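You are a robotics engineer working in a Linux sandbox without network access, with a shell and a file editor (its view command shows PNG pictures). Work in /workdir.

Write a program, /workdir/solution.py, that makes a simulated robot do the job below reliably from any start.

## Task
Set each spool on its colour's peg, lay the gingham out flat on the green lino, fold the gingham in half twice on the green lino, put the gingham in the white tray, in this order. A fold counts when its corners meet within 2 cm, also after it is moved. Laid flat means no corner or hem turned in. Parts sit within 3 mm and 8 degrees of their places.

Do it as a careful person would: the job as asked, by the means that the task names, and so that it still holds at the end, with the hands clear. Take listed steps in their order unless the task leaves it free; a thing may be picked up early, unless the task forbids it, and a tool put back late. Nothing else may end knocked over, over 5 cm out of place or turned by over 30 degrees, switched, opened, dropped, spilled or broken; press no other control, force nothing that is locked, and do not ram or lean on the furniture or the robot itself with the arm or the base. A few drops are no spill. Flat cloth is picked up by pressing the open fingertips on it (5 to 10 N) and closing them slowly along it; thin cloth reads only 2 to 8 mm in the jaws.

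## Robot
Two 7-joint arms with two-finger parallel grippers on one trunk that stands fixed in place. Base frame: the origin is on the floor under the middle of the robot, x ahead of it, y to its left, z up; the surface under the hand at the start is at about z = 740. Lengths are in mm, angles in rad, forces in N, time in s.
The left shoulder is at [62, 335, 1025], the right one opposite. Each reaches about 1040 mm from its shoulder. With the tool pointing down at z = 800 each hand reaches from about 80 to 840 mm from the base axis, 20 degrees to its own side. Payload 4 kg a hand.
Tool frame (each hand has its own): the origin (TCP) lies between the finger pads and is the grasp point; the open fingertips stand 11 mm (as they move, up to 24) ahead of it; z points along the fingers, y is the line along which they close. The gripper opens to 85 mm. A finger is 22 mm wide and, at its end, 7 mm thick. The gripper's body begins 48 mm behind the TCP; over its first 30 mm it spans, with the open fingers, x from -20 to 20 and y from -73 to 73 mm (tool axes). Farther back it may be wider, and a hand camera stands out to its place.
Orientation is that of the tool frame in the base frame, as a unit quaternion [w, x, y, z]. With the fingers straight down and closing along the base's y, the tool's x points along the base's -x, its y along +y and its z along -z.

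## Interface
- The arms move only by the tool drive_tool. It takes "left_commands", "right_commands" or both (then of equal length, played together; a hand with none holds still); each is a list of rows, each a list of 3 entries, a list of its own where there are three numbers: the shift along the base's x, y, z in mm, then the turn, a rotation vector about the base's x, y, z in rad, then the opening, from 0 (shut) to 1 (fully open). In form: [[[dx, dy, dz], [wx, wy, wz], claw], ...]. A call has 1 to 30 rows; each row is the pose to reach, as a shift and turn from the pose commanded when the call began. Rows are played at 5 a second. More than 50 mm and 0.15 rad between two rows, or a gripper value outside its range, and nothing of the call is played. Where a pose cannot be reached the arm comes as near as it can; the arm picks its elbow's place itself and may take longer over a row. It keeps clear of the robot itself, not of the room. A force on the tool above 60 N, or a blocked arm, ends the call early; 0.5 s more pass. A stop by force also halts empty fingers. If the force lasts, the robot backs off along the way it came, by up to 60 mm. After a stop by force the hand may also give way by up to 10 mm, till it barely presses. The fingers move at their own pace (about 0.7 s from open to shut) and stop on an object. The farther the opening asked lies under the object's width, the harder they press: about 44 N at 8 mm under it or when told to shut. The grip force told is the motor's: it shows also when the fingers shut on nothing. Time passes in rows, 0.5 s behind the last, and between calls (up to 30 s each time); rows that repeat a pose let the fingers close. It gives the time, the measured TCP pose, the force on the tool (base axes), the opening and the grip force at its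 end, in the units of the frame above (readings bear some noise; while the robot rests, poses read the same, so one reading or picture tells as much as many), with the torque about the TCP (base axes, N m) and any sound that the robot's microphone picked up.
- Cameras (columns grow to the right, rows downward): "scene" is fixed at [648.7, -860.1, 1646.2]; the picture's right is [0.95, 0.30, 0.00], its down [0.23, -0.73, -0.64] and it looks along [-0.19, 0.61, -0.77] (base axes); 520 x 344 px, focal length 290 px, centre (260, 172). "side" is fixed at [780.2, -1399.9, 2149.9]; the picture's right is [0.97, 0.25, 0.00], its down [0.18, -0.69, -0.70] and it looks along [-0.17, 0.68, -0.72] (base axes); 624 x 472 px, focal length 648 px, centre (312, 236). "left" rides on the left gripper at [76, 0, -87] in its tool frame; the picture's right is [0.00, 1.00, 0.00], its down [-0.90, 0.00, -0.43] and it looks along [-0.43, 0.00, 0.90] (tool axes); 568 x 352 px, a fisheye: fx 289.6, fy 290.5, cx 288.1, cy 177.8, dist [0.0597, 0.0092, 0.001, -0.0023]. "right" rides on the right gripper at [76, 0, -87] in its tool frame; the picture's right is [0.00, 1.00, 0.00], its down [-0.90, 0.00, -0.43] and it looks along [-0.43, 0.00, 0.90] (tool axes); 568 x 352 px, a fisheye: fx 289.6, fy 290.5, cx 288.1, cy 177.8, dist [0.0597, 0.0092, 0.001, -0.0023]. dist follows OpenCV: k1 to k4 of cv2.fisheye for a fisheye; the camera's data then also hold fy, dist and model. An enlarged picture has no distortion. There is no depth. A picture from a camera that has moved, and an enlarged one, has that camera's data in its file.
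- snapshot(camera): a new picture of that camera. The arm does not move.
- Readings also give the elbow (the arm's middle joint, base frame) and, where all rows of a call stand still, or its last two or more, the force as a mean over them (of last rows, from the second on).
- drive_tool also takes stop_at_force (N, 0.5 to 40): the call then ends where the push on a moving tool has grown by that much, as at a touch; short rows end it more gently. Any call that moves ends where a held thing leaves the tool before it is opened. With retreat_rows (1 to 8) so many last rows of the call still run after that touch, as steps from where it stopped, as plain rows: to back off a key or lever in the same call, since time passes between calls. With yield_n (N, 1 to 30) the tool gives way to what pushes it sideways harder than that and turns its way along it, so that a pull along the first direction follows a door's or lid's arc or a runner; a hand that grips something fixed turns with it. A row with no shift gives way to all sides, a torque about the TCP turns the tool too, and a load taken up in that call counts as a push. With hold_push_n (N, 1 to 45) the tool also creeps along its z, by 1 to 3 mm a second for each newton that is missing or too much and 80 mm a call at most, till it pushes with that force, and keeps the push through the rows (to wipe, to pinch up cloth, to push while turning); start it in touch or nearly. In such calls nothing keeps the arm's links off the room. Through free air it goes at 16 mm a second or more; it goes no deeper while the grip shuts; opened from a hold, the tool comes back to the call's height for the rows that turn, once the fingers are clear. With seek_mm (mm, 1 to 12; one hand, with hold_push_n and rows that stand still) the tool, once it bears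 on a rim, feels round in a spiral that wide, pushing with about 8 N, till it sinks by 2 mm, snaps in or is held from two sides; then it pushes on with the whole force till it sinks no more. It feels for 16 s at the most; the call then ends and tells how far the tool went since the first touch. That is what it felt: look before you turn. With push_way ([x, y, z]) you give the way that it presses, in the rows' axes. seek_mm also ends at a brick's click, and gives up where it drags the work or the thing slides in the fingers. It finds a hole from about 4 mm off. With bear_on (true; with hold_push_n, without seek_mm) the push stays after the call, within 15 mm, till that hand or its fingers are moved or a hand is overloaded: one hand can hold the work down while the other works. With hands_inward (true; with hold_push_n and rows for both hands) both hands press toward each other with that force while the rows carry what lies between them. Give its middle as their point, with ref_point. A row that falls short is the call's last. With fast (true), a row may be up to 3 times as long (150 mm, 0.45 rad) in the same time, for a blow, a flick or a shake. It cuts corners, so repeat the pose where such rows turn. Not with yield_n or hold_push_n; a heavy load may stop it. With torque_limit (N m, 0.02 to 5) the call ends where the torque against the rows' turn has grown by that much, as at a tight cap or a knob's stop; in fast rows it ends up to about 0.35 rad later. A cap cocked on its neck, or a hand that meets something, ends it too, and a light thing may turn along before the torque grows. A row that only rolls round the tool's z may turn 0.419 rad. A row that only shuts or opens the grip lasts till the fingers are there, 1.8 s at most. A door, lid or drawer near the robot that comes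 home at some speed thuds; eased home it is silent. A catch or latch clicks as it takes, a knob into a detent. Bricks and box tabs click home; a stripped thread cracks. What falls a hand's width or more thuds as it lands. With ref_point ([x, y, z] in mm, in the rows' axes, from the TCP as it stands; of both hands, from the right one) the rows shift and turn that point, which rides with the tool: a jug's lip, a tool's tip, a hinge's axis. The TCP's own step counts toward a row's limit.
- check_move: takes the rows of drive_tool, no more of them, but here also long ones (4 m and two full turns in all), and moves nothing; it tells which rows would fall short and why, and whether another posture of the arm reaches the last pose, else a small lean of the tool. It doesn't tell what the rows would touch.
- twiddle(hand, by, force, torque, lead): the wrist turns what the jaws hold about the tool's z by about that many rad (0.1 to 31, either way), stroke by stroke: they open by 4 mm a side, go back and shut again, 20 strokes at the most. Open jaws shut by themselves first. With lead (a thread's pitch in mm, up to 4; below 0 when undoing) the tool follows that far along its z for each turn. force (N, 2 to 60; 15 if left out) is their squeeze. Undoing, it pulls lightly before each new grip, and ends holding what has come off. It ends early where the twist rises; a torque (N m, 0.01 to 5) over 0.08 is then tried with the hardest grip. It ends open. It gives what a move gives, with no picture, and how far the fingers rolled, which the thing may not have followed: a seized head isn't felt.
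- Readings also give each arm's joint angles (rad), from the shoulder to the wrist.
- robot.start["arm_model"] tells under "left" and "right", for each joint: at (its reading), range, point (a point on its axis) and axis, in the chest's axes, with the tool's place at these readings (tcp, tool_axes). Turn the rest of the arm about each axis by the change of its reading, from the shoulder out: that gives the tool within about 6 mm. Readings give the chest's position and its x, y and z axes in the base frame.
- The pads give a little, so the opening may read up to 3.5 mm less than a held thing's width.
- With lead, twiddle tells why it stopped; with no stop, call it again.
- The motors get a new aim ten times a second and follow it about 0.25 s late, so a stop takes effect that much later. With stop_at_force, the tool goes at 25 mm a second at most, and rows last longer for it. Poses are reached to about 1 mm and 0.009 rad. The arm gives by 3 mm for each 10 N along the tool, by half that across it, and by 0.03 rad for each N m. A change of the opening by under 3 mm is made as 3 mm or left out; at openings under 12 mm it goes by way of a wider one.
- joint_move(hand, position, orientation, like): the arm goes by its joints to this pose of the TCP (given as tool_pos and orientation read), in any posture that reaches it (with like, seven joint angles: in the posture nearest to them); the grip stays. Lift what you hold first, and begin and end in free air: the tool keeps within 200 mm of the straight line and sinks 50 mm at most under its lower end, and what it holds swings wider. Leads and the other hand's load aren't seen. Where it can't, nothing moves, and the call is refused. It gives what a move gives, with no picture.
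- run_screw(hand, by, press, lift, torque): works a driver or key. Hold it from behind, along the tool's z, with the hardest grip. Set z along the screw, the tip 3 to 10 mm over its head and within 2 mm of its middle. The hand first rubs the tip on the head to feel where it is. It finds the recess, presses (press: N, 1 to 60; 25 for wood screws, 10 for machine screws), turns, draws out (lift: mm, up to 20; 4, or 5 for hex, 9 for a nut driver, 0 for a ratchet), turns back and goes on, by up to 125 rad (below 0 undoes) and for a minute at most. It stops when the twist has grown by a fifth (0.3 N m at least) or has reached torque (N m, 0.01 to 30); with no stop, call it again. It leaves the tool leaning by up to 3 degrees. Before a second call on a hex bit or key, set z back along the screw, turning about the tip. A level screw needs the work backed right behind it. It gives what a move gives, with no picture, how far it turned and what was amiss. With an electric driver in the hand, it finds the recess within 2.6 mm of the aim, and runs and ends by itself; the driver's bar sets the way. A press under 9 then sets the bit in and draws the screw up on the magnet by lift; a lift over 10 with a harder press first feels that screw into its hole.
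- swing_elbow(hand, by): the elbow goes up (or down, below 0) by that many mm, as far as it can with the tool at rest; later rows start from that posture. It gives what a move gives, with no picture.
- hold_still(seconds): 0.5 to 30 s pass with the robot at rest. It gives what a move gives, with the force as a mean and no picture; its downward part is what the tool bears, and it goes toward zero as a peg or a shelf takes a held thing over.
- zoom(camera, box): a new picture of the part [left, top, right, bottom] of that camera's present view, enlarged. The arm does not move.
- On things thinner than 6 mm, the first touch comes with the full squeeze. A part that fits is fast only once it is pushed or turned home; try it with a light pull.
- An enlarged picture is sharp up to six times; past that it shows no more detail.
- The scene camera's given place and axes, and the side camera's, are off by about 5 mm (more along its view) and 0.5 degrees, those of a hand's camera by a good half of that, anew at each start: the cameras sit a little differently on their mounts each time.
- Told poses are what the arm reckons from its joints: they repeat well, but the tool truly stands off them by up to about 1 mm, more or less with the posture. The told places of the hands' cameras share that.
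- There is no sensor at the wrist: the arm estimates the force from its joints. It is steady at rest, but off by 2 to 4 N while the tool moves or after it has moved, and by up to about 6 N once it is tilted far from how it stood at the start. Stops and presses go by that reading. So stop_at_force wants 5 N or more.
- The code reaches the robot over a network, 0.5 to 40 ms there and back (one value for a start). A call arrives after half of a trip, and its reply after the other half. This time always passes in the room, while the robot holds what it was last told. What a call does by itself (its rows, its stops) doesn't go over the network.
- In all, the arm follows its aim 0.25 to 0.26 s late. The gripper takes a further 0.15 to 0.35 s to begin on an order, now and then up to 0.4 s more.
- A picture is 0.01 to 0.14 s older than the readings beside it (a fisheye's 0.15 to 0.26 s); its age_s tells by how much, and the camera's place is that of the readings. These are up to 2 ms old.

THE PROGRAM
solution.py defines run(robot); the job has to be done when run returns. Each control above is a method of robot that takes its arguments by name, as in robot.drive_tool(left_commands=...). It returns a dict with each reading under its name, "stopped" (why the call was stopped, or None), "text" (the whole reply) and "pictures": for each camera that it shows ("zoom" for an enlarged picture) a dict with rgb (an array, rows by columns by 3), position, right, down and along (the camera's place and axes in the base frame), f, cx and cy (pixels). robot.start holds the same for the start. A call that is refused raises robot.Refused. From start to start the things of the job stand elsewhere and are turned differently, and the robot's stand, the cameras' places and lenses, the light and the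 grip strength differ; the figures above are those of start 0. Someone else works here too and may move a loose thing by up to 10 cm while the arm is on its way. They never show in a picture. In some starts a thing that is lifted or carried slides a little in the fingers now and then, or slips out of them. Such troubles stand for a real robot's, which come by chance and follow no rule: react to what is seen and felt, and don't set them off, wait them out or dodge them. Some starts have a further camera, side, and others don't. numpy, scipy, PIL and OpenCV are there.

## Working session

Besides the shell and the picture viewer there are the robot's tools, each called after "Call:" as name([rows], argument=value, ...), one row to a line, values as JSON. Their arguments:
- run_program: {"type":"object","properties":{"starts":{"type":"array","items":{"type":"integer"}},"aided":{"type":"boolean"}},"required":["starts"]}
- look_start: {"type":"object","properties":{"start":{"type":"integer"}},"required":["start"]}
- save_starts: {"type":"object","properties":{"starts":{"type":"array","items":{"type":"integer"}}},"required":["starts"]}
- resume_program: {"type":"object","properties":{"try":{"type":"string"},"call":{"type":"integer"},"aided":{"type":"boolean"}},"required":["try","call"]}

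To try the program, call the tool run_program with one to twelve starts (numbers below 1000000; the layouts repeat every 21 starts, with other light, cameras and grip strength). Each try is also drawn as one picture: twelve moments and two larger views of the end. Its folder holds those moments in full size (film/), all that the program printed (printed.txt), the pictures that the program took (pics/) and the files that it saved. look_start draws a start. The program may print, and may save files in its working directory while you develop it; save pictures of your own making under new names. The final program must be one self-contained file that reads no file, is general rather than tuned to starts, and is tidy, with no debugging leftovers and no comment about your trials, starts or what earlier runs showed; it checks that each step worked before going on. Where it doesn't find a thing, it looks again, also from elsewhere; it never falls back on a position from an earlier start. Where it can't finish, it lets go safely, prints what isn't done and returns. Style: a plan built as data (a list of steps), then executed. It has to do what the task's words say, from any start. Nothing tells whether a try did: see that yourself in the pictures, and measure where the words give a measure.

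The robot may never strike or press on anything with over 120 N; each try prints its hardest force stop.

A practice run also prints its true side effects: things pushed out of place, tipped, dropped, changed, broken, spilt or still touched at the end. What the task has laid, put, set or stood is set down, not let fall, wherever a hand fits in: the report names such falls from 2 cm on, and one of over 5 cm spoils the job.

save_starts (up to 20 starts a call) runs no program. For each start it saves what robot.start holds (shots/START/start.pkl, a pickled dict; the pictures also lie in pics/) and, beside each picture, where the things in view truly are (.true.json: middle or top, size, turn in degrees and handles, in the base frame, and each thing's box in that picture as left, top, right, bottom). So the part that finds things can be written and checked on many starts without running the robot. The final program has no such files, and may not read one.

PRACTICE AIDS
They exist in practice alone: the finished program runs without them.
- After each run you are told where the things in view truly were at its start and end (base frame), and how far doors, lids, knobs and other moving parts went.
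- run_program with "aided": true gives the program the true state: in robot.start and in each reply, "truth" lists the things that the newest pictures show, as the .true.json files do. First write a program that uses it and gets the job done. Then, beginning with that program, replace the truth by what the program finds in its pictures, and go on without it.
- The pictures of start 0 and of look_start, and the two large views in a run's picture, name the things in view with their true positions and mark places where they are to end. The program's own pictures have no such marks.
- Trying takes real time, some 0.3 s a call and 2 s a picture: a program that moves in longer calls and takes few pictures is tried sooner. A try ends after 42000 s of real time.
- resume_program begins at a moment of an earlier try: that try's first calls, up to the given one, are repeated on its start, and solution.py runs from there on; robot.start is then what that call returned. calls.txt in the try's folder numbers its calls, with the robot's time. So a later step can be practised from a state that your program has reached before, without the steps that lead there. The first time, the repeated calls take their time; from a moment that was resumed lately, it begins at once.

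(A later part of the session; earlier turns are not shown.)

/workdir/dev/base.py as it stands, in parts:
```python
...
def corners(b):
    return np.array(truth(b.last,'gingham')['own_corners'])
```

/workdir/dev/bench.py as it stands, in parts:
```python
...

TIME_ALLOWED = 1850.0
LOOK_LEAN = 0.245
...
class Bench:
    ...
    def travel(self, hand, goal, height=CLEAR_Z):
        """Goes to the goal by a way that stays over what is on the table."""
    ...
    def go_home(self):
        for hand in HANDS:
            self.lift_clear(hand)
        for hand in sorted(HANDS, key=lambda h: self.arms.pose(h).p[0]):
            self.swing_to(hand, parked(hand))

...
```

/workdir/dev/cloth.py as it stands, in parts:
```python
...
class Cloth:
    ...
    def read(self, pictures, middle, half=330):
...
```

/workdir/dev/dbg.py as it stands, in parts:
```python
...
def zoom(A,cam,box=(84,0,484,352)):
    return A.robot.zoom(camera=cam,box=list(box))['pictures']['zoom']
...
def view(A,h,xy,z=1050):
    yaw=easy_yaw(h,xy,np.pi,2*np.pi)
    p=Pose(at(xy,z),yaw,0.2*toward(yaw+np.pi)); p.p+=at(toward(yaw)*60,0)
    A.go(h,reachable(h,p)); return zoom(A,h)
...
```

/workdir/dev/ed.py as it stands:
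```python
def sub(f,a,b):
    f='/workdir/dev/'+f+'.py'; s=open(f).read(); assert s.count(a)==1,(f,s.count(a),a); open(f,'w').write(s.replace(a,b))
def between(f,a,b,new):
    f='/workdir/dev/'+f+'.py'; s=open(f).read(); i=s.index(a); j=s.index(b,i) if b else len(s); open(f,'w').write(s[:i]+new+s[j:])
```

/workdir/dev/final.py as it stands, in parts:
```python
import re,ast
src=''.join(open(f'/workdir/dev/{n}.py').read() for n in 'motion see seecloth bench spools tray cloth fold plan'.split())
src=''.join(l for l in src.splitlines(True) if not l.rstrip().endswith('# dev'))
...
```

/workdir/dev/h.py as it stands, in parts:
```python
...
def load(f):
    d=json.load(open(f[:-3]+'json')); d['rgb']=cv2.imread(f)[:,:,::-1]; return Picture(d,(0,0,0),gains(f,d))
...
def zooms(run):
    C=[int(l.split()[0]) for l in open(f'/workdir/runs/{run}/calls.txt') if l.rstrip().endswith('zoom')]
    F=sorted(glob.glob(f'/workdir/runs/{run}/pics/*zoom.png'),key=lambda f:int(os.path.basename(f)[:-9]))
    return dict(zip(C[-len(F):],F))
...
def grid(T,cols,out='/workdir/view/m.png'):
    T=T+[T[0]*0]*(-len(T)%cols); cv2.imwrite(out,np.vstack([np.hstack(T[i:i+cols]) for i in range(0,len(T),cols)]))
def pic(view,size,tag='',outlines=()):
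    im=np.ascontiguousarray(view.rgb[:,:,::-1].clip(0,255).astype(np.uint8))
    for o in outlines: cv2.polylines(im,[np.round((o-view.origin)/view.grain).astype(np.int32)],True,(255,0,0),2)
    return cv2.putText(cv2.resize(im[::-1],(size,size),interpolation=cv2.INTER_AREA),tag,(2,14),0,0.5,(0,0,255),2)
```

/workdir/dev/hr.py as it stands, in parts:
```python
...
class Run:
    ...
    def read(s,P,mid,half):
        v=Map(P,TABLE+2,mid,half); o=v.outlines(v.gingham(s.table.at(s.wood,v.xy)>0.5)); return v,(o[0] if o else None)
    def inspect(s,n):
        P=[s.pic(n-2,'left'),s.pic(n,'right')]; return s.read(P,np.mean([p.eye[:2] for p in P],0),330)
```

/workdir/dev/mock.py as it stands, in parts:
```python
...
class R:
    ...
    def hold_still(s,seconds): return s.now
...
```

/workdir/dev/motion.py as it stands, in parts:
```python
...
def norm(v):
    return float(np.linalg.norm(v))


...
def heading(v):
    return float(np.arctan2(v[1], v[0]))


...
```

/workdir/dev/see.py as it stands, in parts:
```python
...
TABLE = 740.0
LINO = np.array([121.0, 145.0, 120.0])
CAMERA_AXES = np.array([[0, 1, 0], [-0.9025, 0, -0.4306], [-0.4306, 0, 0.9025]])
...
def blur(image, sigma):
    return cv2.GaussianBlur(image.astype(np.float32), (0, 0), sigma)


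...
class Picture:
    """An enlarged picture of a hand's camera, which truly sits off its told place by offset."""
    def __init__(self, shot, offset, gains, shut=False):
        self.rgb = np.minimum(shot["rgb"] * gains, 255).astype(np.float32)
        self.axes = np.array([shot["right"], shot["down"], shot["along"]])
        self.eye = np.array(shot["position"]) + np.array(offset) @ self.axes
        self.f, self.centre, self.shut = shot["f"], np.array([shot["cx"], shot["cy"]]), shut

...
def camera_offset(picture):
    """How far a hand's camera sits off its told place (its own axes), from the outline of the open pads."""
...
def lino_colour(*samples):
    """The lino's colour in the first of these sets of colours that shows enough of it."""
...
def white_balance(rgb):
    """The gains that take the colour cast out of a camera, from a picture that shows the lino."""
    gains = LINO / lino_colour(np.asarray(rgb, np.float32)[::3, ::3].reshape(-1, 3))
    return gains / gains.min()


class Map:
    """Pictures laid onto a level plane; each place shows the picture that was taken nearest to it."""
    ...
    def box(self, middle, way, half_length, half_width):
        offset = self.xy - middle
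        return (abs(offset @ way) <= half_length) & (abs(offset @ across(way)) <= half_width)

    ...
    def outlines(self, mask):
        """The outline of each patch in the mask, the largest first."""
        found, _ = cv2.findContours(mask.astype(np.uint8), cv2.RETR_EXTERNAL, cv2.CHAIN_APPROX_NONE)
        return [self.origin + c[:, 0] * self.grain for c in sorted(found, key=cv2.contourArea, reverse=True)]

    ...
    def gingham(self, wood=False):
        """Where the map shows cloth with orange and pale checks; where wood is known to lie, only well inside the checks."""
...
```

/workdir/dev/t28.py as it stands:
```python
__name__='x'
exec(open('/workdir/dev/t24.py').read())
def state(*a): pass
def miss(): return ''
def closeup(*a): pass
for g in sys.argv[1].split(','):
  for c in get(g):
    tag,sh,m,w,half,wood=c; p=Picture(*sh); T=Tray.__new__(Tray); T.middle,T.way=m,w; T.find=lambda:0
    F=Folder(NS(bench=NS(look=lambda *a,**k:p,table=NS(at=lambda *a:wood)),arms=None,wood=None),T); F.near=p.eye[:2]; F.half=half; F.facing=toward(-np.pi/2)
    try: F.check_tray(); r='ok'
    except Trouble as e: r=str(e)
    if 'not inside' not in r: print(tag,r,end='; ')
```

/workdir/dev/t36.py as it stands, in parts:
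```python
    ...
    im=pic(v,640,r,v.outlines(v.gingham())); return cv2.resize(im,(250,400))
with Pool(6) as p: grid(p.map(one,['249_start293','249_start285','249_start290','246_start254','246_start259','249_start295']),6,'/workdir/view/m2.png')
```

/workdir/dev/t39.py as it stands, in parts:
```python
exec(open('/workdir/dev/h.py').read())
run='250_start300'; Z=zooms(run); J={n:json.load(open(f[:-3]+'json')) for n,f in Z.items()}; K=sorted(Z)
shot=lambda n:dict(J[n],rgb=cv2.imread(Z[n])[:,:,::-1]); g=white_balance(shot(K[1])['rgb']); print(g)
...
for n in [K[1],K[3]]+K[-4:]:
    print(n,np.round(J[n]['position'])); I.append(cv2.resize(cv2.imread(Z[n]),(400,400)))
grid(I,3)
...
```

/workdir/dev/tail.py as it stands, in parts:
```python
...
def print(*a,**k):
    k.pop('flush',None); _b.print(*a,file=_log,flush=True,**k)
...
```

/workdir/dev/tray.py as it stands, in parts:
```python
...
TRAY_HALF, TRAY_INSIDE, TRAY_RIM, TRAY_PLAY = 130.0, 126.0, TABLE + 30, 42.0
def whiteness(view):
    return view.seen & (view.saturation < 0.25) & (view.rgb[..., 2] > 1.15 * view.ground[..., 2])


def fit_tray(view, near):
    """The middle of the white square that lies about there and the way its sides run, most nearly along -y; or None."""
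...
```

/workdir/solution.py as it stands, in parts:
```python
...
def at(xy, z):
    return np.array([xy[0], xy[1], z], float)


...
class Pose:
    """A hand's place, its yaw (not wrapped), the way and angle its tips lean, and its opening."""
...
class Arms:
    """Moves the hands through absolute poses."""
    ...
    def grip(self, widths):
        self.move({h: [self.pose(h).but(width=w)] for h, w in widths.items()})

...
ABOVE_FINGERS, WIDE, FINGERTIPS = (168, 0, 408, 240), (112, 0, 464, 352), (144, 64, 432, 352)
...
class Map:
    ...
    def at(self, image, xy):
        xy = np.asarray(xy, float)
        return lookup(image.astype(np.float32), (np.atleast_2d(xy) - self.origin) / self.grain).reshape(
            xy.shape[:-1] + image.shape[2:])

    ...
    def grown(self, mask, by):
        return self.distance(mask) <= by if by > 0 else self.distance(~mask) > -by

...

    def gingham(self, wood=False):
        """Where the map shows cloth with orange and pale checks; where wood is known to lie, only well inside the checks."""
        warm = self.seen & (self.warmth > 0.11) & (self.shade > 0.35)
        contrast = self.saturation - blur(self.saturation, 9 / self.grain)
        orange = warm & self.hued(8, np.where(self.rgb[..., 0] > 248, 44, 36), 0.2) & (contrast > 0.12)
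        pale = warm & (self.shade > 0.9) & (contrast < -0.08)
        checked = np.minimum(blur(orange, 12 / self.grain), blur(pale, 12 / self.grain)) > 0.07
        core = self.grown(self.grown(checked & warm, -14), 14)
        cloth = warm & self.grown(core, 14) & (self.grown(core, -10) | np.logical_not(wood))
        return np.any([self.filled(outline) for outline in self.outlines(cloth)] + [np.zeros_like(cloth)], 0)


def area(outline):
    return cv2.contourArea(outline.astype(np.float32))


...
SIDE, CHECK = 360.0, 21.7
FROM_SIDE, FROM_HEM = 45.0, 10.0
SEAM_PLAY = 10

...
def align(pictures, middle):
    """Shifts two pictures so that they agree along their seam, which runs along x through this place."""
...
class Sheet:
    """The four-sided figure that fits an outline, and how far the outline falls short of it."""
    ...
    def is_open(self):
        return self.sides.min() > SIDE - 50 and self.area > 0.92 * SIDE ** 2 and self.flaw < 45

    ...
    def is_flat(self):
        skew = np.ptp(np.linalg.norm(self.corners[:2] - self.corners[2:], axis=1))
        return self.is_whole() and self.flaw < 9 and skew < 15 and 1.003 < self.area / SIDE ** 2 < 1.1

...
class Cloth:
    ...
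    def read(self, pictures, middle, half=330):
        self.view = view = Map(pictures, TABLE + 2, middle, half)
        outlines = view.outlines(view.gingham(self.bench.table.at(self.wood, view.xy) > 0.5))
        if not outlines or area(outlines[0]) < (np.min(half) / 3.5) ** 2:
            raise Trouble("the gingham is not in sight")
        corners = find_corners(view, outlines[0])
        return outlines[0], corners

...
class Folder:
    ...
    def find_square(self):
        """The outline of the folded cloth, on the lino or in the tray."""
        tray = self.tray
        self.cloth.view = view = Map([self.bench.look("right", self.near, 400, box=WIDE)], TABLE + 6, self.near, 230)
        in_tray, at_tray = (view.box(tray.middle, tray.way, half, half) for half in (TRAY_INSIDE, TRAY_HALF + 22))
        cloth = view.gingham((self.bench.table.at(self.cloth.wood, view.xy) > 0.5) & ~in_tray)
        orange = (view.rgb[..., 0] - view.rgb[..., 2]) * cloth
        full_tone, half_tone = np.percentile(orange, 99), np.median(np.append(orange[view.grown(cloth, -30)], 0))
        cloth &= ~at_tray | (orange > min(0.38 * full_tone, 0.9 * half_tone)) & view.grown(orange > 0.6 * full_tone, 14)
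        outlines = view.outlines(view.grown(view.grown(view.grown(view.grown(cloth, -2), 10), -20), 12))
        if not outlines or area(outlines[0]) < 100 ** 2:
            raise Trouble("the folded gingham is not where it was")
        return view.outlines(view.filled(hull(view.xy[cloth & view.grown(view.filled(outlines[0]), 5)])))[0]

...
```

View /workdir/view/m.png

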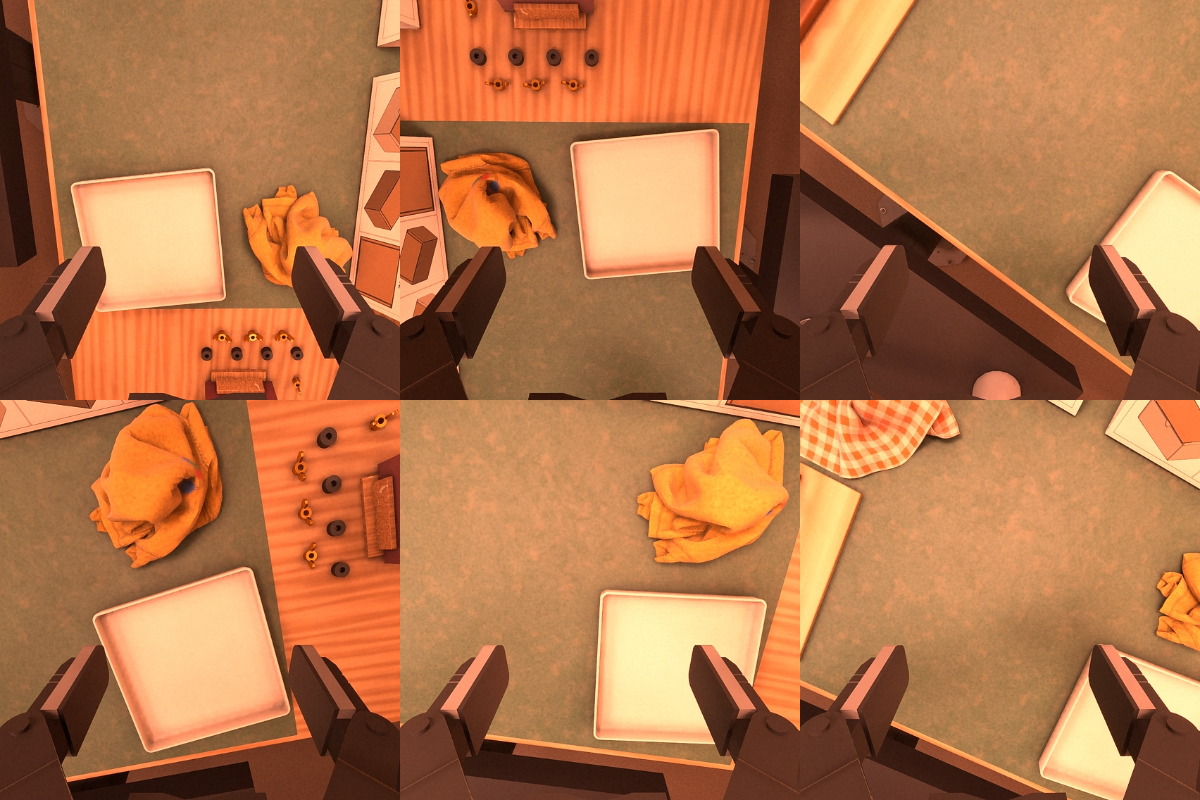

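```bash
cd /workdir && python3 - <<'E'
exec(open('dev/ed.py').read())
between('see','def white_balance(rgb):','class Map:','''def white_balance(rgb):
    """The gains that take the colour cast out of a wide picture: roughly by the grey fingers, then by the lino."""
    rgb, rim = np.asarray(rgb, np.float32), len(rgb) // 8
    grey = np.median(np.concatenate([rgb[-rim:, :rim], rgb[-rim:, -rim:]]), (0, 1)) + 1
    rough = grey.mean() / grey
    gains = rough * LINO / lino_colour(rgb[::3, ::3].reshape(-1, 3) * rough)
    return gains / gains.min()


''')
E
cat > dev/t40.py <<'E'
exec(open('/workdir/dev/h.py').read())
def old(rgb):
    g = LINO / lino_colour(np.asarray(rgb, np.float32)[::3, ::3].reshape(-1, 3)); return g / g.min()
D=[];Q=[]
for r in sorted(glob.glob('/workdir/runs/24[569]_*')+glob.glob('/workdir/runs/250_*')):
    Z=zooms(os.path.basename(r))
    for k in sorted(Z)[:2]:
        rgb=cv2.imread(Z[k])[:,:,::-1]; a,b=old(rgb),white_balance(rgb); rim=len(rgb)//8
        grey=np.median(np.concatenate([rgb[-rim:, :rim], rgb[-rim:, -rim:]]), (0, 1))+1; q=grey*b; Q.append(q/q[1]); D.append(abs(a/b-1).max())
        if D[-1]>0.012 or b.max()>1.3: print(r[-3:],k,a,b,grey)
print(np.percentile(D,[50,90]),np.percentile(Q,[0,10,50,90,100],axis=0))
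E
python3 dev/t40.py
```

```text
252 5 [1.12 1.09 1.  ] [1.11 1.08 1.  ] [43. 43. 45.]
255 5 [1.   1.01 1.  ] [1.   1.01 1.03] [53. 50. 43.]
259 5 [1.   1.06 1.05] [1.   1.07 1.07] [74. 67. 58.]
266 5 [1.01 1.   1.01] [1.03 1.   1.02] [39. 38. 34.]
290 5 [1.18 1.09 1.  ] [1.  1.  1.1] [55. 55. 50.]
300 7 [1. 1. 1.] [1.   1.7  2.27] [88. 49. 35.]
305 5 [1.06 1.04 1.  ] [1.08 1.05 1.  ] [70. 73. 71.]
[0.   0.01] [[0.98 1.   0.87]
 [1.   1.   0.88]
 [1.03 1.   0.93]
 [1.06 1.   0.98]
 [1.09 1.   1.01]]
```

```bash
cd /workdir && python3 - <<'E'
exec(open('dev/ed.py').read())
sub('see','rough = grey.mean() / grey','rough = FINGER_TINT * grey.mean() / grey')
sub('see','LINO = np.array([121.0, 145.0, 120.0])','LINO, FINGER_TINT = np.array([121.0, 145.0, 120.0]), np.array([1.03, 1.0, 0.93])')
sub('see','    return gains / gains.min()\n','    return gains / max(gains.min(), gains[1] / 1.15)\n')
sub('see','''        self.rgb = np.minimum(shot["rgb"] * gains, 255).astype(np.float32)
''','''        burnt_out = np.interp(shot["rgb"], (236, 253), (0, 255)) * np.maximum(1 - gains, 0)
        self.rgb = np.minimum(shot["rgb"] * gains + burnt_out, 255).astype(np.float32)
''')
E
sed -i 's/b.max()>1.3/b.min()<1/' dev/t40.py; python3 dev/t40.py & cat > dev/t41.py <<'E'
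exec(open('/workdir/dev/h.py').read())
run='250_start300'; Z=zooms(run); J={n:json.load(open(f[:-3]+'json')) for n,f in Z.items()}; K=sorted(Z)
shot=lambda n:dict(J[n],rgb=cv2.imread(Z[n])[:,:,::-1]); g=white_balance(shot(K[1])['rgb']); print(g,camera_offset(Picture(shot(K[5]),np.zeros(3),g)))
I=[]
n=min((k for k in K if abs(J[k]['position'][2]-1170)<5),key=lambda k:norm(np.subtract(J[k]['position'][:2],(441,-406))))
p=Picture(shot(n),np.zeros(3),g); v=Map([p],TRAY_RIM,p.eye[:2],290); f=fit_tray(v,p.eye[:2]); print(f and (f[0],np.degrees(heading(f[1])))); I.append(pic(v,450,'tray',v.outlines(whiteness(v))[:3]))
p=Picture(shot(K[-1]),np.zeros(3),g); v=Map([p],TABLE+2,(640,50),250); I.append(pic(v,450,'cloth',v.outlines(v.gingham()))); I.append(pic(v,450,'not lino',v.outlines(v.seen&~v.lino)))
Z=zooms('249_start290'); I.append(cv2.resize(cv2.imread(Z[min(Z)]),(450,450)))
grid(I,4)
E
python3 dev/t41.py; wait
```

```text
[0.68 1.15 1.51] [0.64 0.07 2.81]
(array([ 440.9 , -405.11]), np.float64(-84.22283866718473))
252 5 [1.12 1.09 1.  ] [1.11 1.08 1.  ] [43. 43. 45.]
300 7 [1. 1. 1.] [0.68 1.15 1.51] [88. 49. 35.]
305 5 [1.06 1.04 1.  ] [1.08 1.05 1.  ] [70. 73. 71.]
[0.   0.01] [[0.98 1.   0.84]
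 [1.   1.   0.88]
 [1.03 1.   0.93]
 [1.07 1.   0.98]
 [1.1  1.   1.01]]
```

View /workdir/view/m.png

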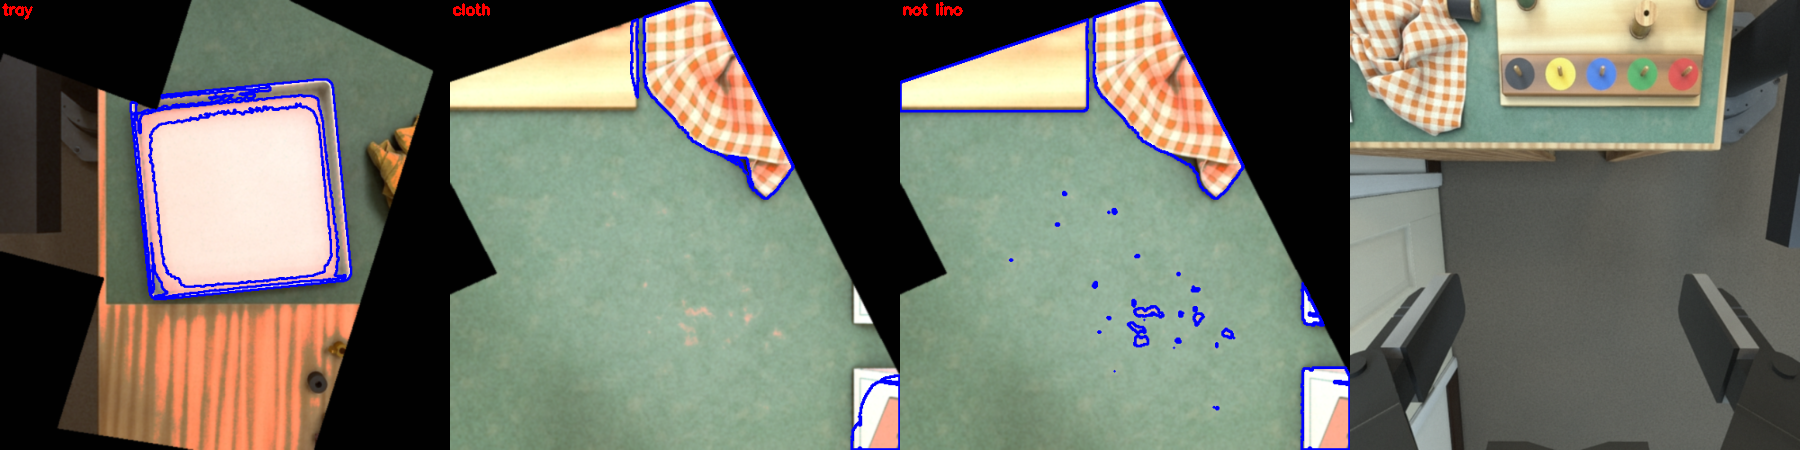

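```bash
cd /workdir && python3 - <<'E'
exec(open('dev/ed.py').read())
sub('see','''        burnt_out = np.interp(shot["rgb"], (236, 253), (0, 255)) * np.maximum(1 - gains, 0)
        self.rgb = np.minimum(shot["rgb"] * gains + burnt_out, 255).astype(np.float32)
''','''        red, green, blue = np.moveaxis(shot["rgb"] * gains, -1, 0)
        burnt_out = (shot["rgb"][..., 0] > 246) & (gains[0] < 1)
        red = np.maximum(red, burnt_out * (2 * green - blue + 10))
        self.rgb = np.minimum(np.dstack([red, green, blue]), 255).astype(np.float32)
''')
E
sed -i '/249_start290/d; s/grid(I,4)/grid(I,3)/' dev/t41.py; python3 dev/t41.py & cat > dev/t42.py <<'E'
exec(open('/workdir/dev/hr.py').read())
R=Run('250_start305'); I=[]
for n in sorted(R.Z):
    z=R.J[n]['position'][2]
    if n in R.inspects: P=[R.pic(n-2,'left'),R.pic(n,'right')]; k='I'
    elif n>R.inspects[0] and 1120<z<1190 and n+2 not in R.J: P=[R.pic(n,'left')]; k='n'
    else: continue
    I.append(pic(Map(P,TABLE+2,(510,-140),330,3),220,f'{k} {n} {R.t[n]}s'))
grid(I,8,'/workdir/view/m2.png')
E
python3 dev/t42.py; wait
```

```text
[0.68 1.15 1.51] [0.64 0.07 2.81]
(array([ 441.05, -405.26]), np.float64(-84.13469131408768))
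```

View /workdir/view/m.png

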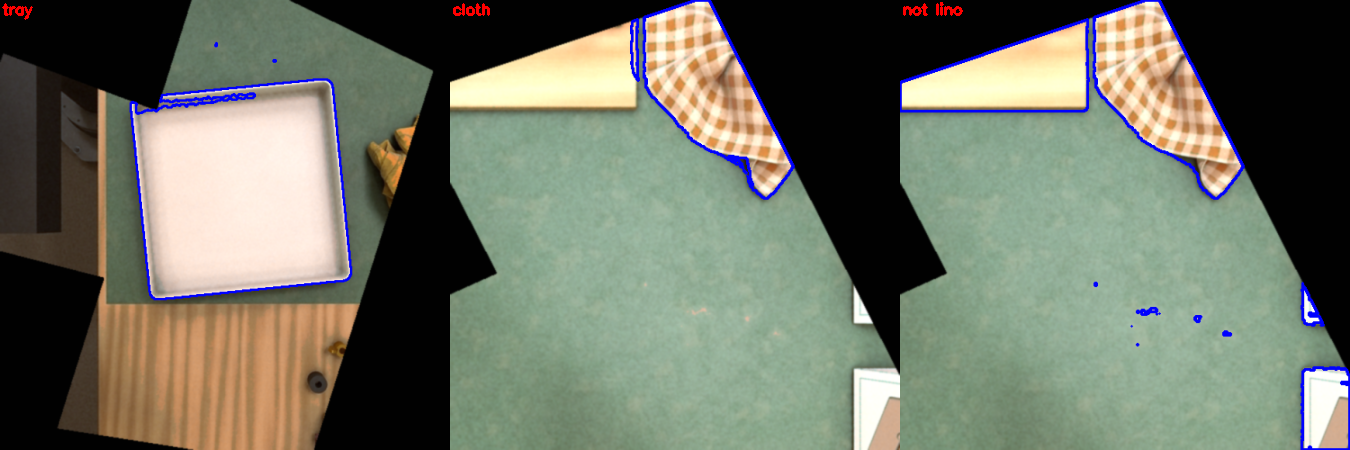

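View /workdir/view/m2.png

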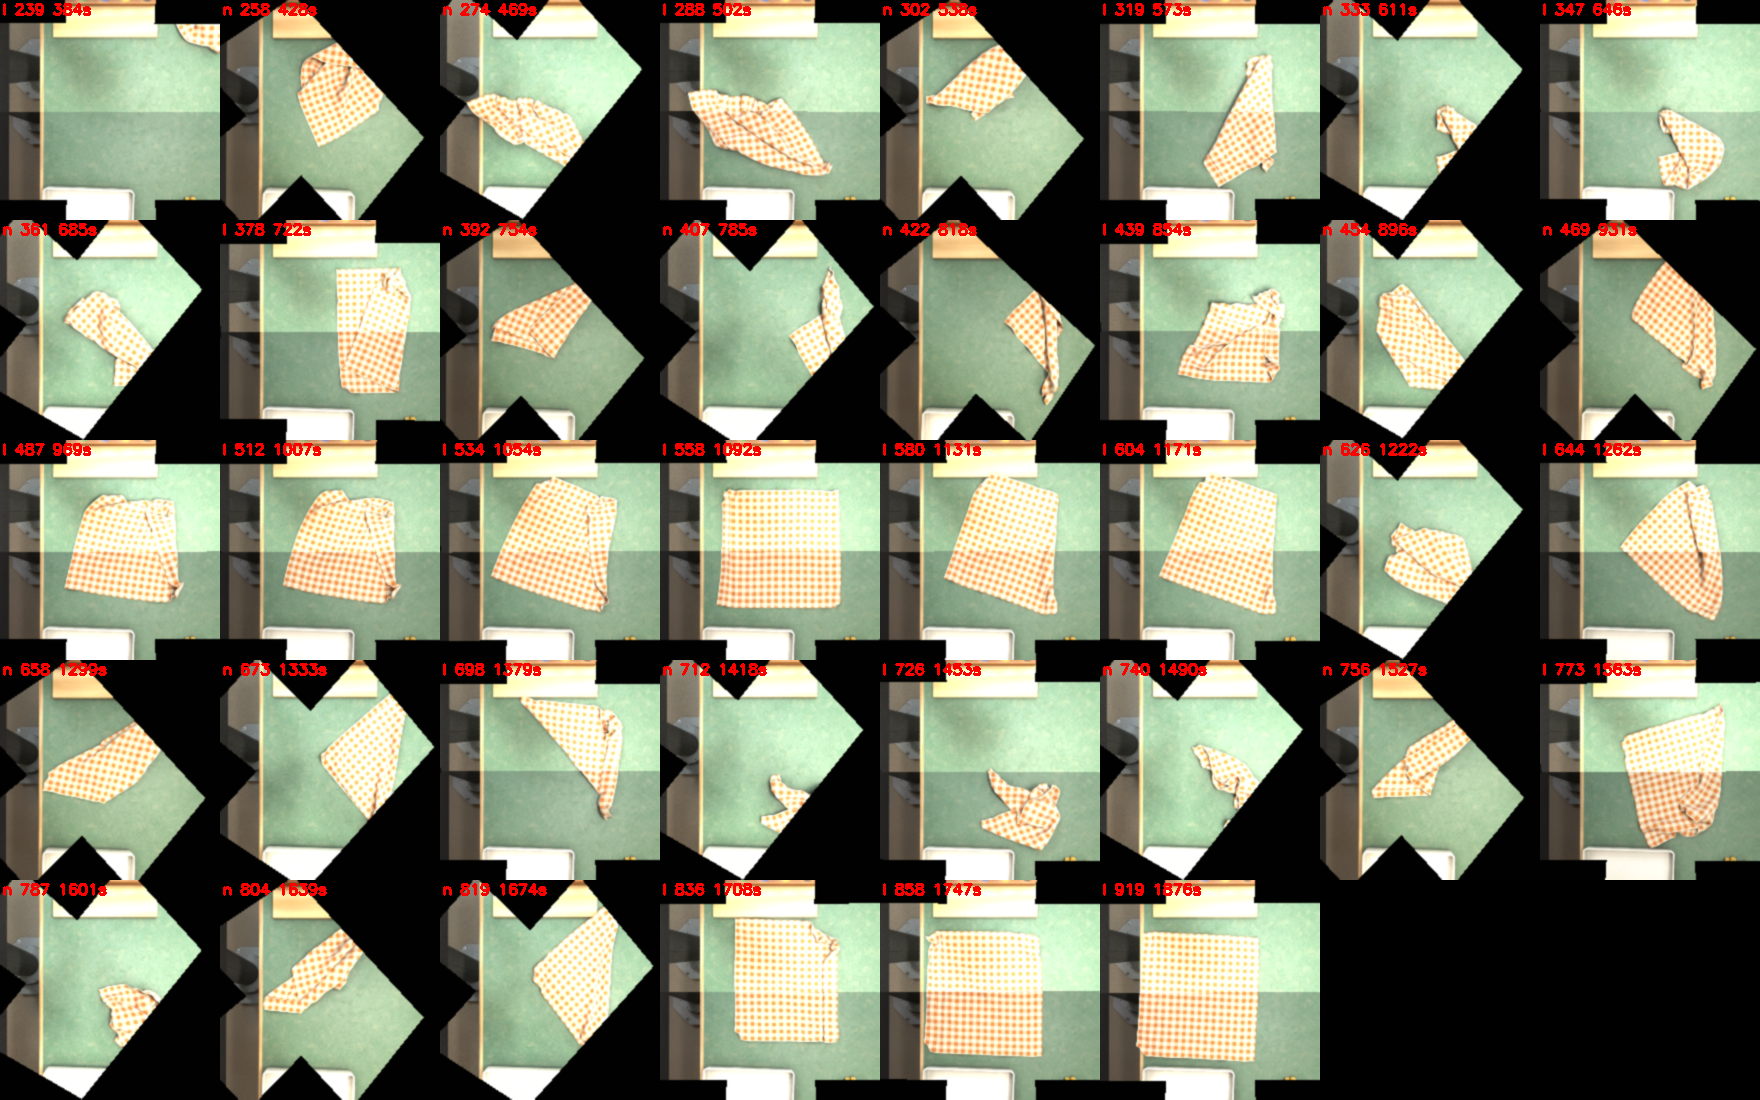

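```bash
cd /workdir && sed -i 's/^TIME_ALLOWED = 1850.0/TIME_ALLOWED = 5000.0/' dev/bench.py && python3 dev/final.py | head -3 && cp solution.py dev/sol_final.py && cat >> solution.py <<'E'


class Cap(BaseException):
    pass


_move, _plan, _run = Arms.move, make_plan, run


def capped(self, *a, **k):
    if self.last["clock"] > 560:
        raise Cap()
    return _move(self, *a, **k)


Arms.move = capped


def make_plan(bench):
    def aside():
        bench.travel("left", Pose((596, 129, TABLE + 28), np.pi, width=72))
        bench.arms.grip({"left": 0})
        with contextlib.suppress(Trouble):
            bench.travel("left", Pose((430, 372, TABLE + 28), np.pi, width=0))
        bench.arms.grip({"left": 56})
        bench.go_home()

    def told(step):
        def act():
            print(round(bench.arms.last["clock"]), step.name)
            step.act()
        return step._replace(act=act)

    plan = _plan(bench)
    plan[1] = plan[1]._replace(act=aside)
    return [told(step) for step in plan[:10]]


def run(robot):
    try:
        _run(robot)
    except Cap:
        print("capped")
E
python3 -c "import solution"; head -3 runs/250_start300/calls.txt; cat > dev/t43.py <<'E'
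exec(open('/workdir/dev/hr.py').read())
R=Run('250_start305')
for n in (558,858,919):
    P=[R.pic(n-2,'left'),R.pic(n,'right')]; mid=np.mean([a.eye[:2] for a in P],0); S=Sheet(R.read(align(P,mid),mid,330)[1])
    print(n,S.is_open(),S.is_flat(),S.sides,S.area/SIDE**2,S.flaw,S.corners.round().tolist(),R.table.at(R.table.grown(R.wood,-8),S.corners))
E
python3 dev/t43.py
```

```text
undefined {'itertools', 'np', 'Rotation', 'cv2', 'trouble', 'collections', 'contextlib'}
unused {'_', '__init__'} set()
2138 lines; longest 130 ; >130: 0
1 7.5 s joint_move
2 15.3 s joint_move
3 19.8 s drive_tool
558 False False [369.72 353.32 346.59 354.47] 0.820875891500118 124.73630621679851 [[353.0, -315.0], [723.0, -317.0], [717.0, 36.0], [371.0, 39.0]] [0. 0. 0. 0.]
858 False False [357.95 371.82 336.68 368.76] 0.8998417793241916 59.35903301779184 [[309.0, -330.0], [667.0, -344.0], [665.0, 28.0], [328.0, 38.0]] [0. 0. 0. 0.]
919 True False [359.61 376.06 317.73 376.25] 0.973780990044739 21.59312199711516 [[293.0, -340.0], [652.0, -358.0], [633.0, 18.0], [316.0, 36.0]] [1. 0. 0. 0.]
```

```bash
cd /workdir && cat > dev/t44.py <<'E'
exec(open('/workdir/dev/hr.py').read())
R=Run('250_start305'); I=[]; print(R.gains)
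for n in (558,858,919):
    v,o=R.inspect(n); I.append(pic(v,480,str(n),[o])); c=v.saturation-blur(v.saturation,9)
    m=v.box(np.array([580,-30]),np.array([1,0]),60,45)
    print(v.ground[m].mean(0),'contrast',np.percentile(c[m],[5,15,25,50,75,85,95]),'hue',np.percentile(v.hue[m&(c>0.12)],[5,25,50,75,95]),'sat',np.percentile(v.saturation[m],[10,50,90]))
grid(I,3)
E
python3 dev/t44.py
```

```text
{'left': array([1.08, 1.05, 1.  ]), 'right': array([1.03, 1.02, 1.  ])}
[207.22 245.1  195.4 ] contrast [-0.15 -0.13 -0.12 -0.09  0.11  0.28  0.41] hue [37.65 42.22 45.35 48.36 52.45] sat [0.   0.07 0.52]
[215.92 252.57 203.34] contrast [-0.16 -0.13 -0.13 -0.09  0.09  0.28  0.41] hue [37.03 41.71 44.82 47.82 51.95] sat [0.   0.07 0.52]
[210.39 246.85 198.63] contrast [-0.17 -0.14 -0.13 -0.09  0.1   0.29  0.41] hue [36.22 40.16 43.52 46.63 51.22] sat [0.   0.08 0.53]
```

View /workdir/view/m.png

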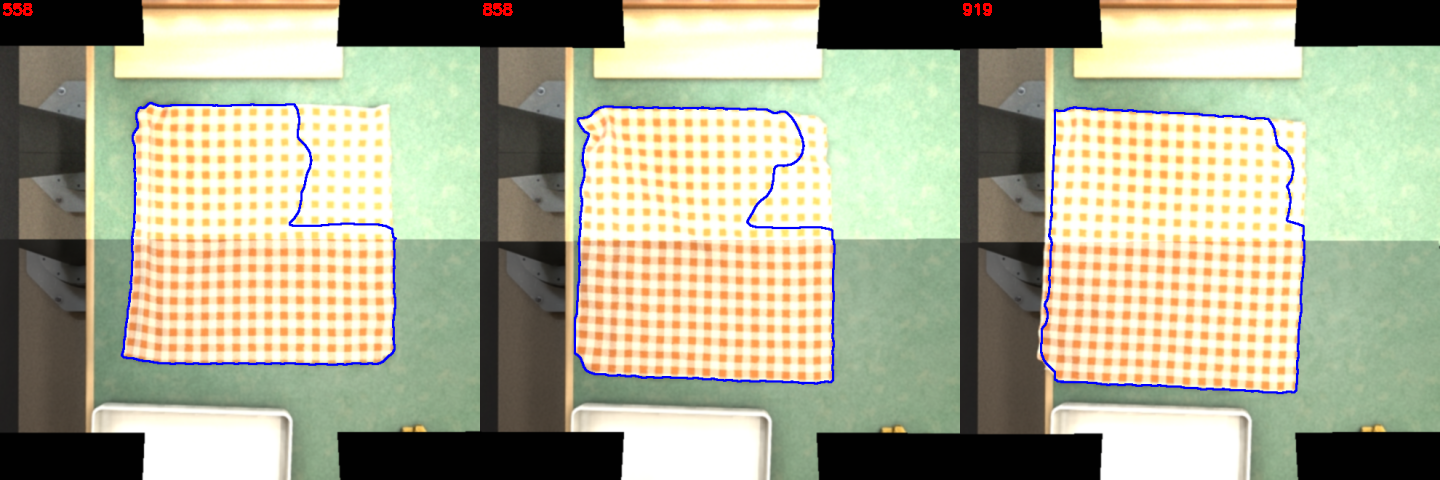

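```bash
cd /workdir && sed -n '/^class Cap/,$p' solution.py > dev/harness.py && python3 - <<'E'
exec(open('dev/ed.py').read())
sub('see','def gingham(self, wood=False):','def gingham(self, wood=False, glare_hue=44):')
sub('see','np.where(self.rgb[..., 0] > 248, 44, 36)','np.where(self.rgb[..., 0] > 248, glare_hue, 36)')
sub('seecloth','SEAM_PLAY = 10','SEAM_PLAY, BLEACHED_HUE = 10, 62')
sub('cloth','view.gingham(self.bench.table.at(self.wood, view.xy) > 0.5)','view.gingham(self.bench.table.at(self.wood, view.xy) > 0.5, BLEACHED_HUE)')
sub('fold','> 0.5) & ~in_tray)','> 0.5) & ~in_tray, BLEACHED_HUE)')
sub('hr','v.gingham(s.table.at(s.wood,v.xy)>0.5)','v.gingham(s.table.at(s.wood,v.xy)>0.5,62)')
E
cat > dev/t45.py <<'E'
exec(open('/workdir/dev/hr.py').read())
from multiprocessing import Pool
def one(r):
    R=Run(r); s=r[-3:]
    V=[R.table]+[Map([R.pic(n-2,'left'),R.pic(n,'right')],TABLE+2,(510,-80),330,1.5) for n in R.inspects[-4:]]
    for v in V:
        w=R.table.at(R.wood,v.xy)>0.5; a=[area((v.outlines(v.gingham(w,h)) or [np.zeros((3,2))])[0])/SIDE**2 for h in (44,62)]; s+=' %.3f/%.3f'%tuple(a)
    return s
with Pool(2) as p: print('\n'.join(p.map(one,['250_start305','250_start302','249_start293','249_start290','246_start254','250_start296'],1)))
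E
python3 dev/t43.py & python3 dev/t28.py 245,246,249 | tr ';' '\n' | grep -v ' ok$' | tr '\n' ';'; wait; echo; python3 dev/t45.py; python3 dev/final.py | head -3 && cp solution.py dev/sol_final.py && (echo; echo; cat dev/harness.py) >> solution.py && python3 -c "import solution"
```

```text
558 True False [370.13 353.91 346.48 354.58] 0.976180671762238 14.39463947510269 [[353.0, -315.0], [723.0, -317.0], [717.0, 37.0], [370.0, 39.0]] [0. 0. 0. 0.]
858 True False [360.11 371.58 332.75 369.1 ] 0.9823996496872034 17.402568417308846 [[309.0, -330.0], [669.0, -344.0], [661.0, 28.0], [328.0, 39.0]] [0. 0. 0. 0.]
919 True False [350.92 373.76 346.13 376.35] 1.0041899403617 18.728379414993295 [[293.0, -340.0], [644.0, -357.0], [660.0, 16.0], [315.0, 36.0]] [1. 0. 0. 0.]
 236:707 the corners do not meet; 236:1006 the corners no longer meet; 245:430 the corners do not meet; 247:939 the corners no longer meet; 250:456 the corners no longer meet; 254:507 the corners no longer meet; 258:387 the corners no longer meet; 289:427 the corners no longer meet; 293:728 the corners no longer meet; ;
305 0.264/0.272 0.532/0.731 0.803/0.852 0.895/0.983 0.953/1.006
302 0.300/0.300 1.041/1.041 1.049/1.049 1.049/1.049 0.534/0.534
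293 0.264/0.264 0.982/0.982 0.982/0.982 1.031/1.031 1.035/1.035
290 0.274/0.274 0.898/0.898 1.045/1.045 1.047/1.047 0.540/0.540
254 0.276/0.276 1.032/1.032 1.033/1.033 1.033/1.033 0.509/0.509
296 0.285/0.285 0.975/0.975 1.021/1.021 1.021/1.021 0.533/0.533
undefined {'Rotation', 'trouble', 'itertools', 'collections', 'contextlib', 'cv2', 'np'}
unused {'_', '__init__'} set()
2138 lines; longest 130 ; >130: 0
```

Call:
resume_program(try="250_start300", call=1)

```text
start 300: the program ran to its end; ended at 149 s after 79 calls; force stops 0; side effects: none; picture: runs/251_start300/film.png
truly, at the start (base frame, mm): red linen spool middle [443.0, 207.0, 769.0], turned -90.0 degrees; green linen spool middle [596.0, 129.0, 754.0], turned 179.0 degrees; blue linen spool middle [323.0, 207.0, 769.0], turned -90.0 degrees; yellow linen spool middle [374.0, 236.0, 769.0], turned 98.0 degrees; black linen spool middle [503.0, 207.0, 769.0], turned -90.0 degrees; gingham middle [729.0, 203.0, 760.0], its own corners [[753.0, 173.0, 741.0], [737.0, 76.0, 755.0], [762.0, 111.0, 757.0], [608.0, 318.0, 742.0]], 27% lying open; green lino top [540.0, -85.0, 740.0], turned -90.0 degrees; fabric tray top [441.0, -406.0, 744.0], turned -84.0 degrees; thread stand middle [443.0, 295.0, 772.0], turned -90.0 degrees; thread board middle [443.0, 255.0, 744.0], turned -90.0 degrees
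truly, at the end (base frame, mm): red linen spool middle [443.0, 207.0, 769.0], turned -90.0 degrees; green linen spool middle [430.0, 372.0, 754.0], turned 180.0 degrees; blue linen spool middle [323.0, 207.0, 769.0], turned -90.0 degrees; yellow linen spool middle [374.0, 236.0, 769.0], turned 98.0 degrees; black linen spool middle [503.0, 207.0, 769.0], turned -90.0 degrees; gingham middle [729.0, 203.0, 760.0], its own corners [[753.0, 173.0, 741.0], [737.0, 76.0, 755.0], [762.0, 111.0, 757.0], [608.0, 318.0, 742.0]], 27% lying open; green lino top [540.0, -85.0, 740.0], turned -90.0 degrees; fabric tray top [441.0, -406.0, 744.0], turned -84.0 degrees; white tray middle [441.0, -406.0, 755.0], turned -84.0 degrees; thread stand middle [443.0, 295.0, 772.0], turned -90.0 degrees; wing nut middle [577.0, -620.0, 751.0], turned -10.0 degrees; thread board middle [443.0, 255.0, 744.0], turned -90.0 degrees; black collar middle [545.0, -665.0, 746.0], turned -90.0 degrees; wing nut middle [642.0, -620.0, 751.0], turned 7.0 degrees; black collar middle [610.0, -665.0, 746.0], turned -90.0 degrees; red journal middle [615.0, -745.0, 801.0], turned -180.0 degrees
8 look the table over
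49 set each spool on its peg
65 make room on the lino
could not make room on the lino: 'Spools' object has no attribute 'way'
93 make room on the lino
could not make room on the lino: 'Spools' object has no attribute 'way'
121 make room on the lino
could not make room on the lino: 'Spools' object has no attribute 'way'
not done: make room on the lino; lay the gingham out flat; fold the gingham in half; make sure of the first fold; fold it in half again; make sure of the second fold; put the gingham in the tray; make sure that it lies folded in the tray
```

```bash
cd /workdir && cp dev/sol_final.py solution.py && cat >> solution.py <<'E'


def run(robot):
    import time
    print(time.time(), time.monotonic())
    robot.zoom(camera="right", box=list(WIDE))
    robot.hold_still(seconds=1.0)
    print(time.time(), time.monotonic())
E
```

```text
(no output)
```

Call:
resume_program(try="250_start300", call=1)

```text
start 300: the program ran to its end; ended at 9 s after 2 calls; force stops 0; side effects: none; picture: runs/252_start300/film.png
truly, at the start (base frame, mm): red linen spool middle [443.0, 207.0, 769.0], turned -90.0 degrees; green linen spool middle [596.0, 129.0, 754.0], turned 179.0 degrees; blue linen spool middle [323.0, 207.0, 769.0], turned -90.0 degrees; yellow linen spool middle [374.0, 236.0, 769.0], turned 98.0 degrees; black linen spool middle [503.0, 207.0, 769.0], turned -90.0 degrees; gingham middle [729.0, 203.0, 760.0], its own corners [[753.0, 173.0, 741.0], [737.0, 76.0, 755.0], [762.0, 111.0, 757.0], [608.0, 318.0, 742.0]], 27% lying open; green lino top [540.0, -85.0, 740.0], turned -90.0 degrees; fabric tray top [441.0, -406.0, 744.0], turned -84.0 degrees; thread stand middle [443.0, 295.0, 772.0], turned -90.0 degrees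; thread board middle [443.0, 255.0, 744.0], turned -90.0 degrees
truly, at the end (base frame, mm): red linen spool middle [443.0, 207.0, 769.0], turned -90.0 degrees; green linen spool middle [596.0, 129.0, 754.0], turned 179.0 degrees; blue linen spool middle [323.0, 207.0, 769.0], turned -90.0 degrees; yellow linen spool middle [374.0, 236.0, 769.0], turned 98.0 degrees; black linen spool middle [503.0, 207.0, 769.0], turned -90.0 degrees; gingham middle [729.0, 203.0, 760.0], its own corners [[753.0, 173.0, 741.0], [737.0, 76.0, 755.0], [762.0, 111.0, 757.0], [608.0, 318.0, 742.0]], 27% lying open; green lino top [540.0, -85.0, 740.0], turned -90.0 degrees; fabric tray top [441.0, -406.0, 744.0], turned -84.0 degrees; thread stand middle [443.0, 295.0, 772.0], turned -90.0 degrees; thread board middle [443.0, 255.0, 744.0], turned -90.0 degrees
1799054908.3416195 78570.00123293
1799054910.3950243 78572.054639269
```

```bash
cd /workdir && cp dev/sol_final.py solution.py && T=$(( $(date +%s) + 59*60 )) && cat >> solution.py <<E


import time

_move, _run = Arms.move, run


class OutOfPracticeTime(BaseException):
    pass


def move_in_time(self, *paths, **options):
    if 0 < time.time() - $T < 600:
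        raise OutOfPracticeTime()
    return _move(self, *paths, **options)


def run(robot):
    Arms.move = move_in_time
    try:
        _run(robot)
    except OutOfPracticeTime:
        import traceback
        print("not done: practice time ended in", [line.split(" in ")[-1] for line in traceback.format_exc().splitlines() if ", in " in line][2:5])
E
python3 -c "import solution"
```

```text
(no output)
```

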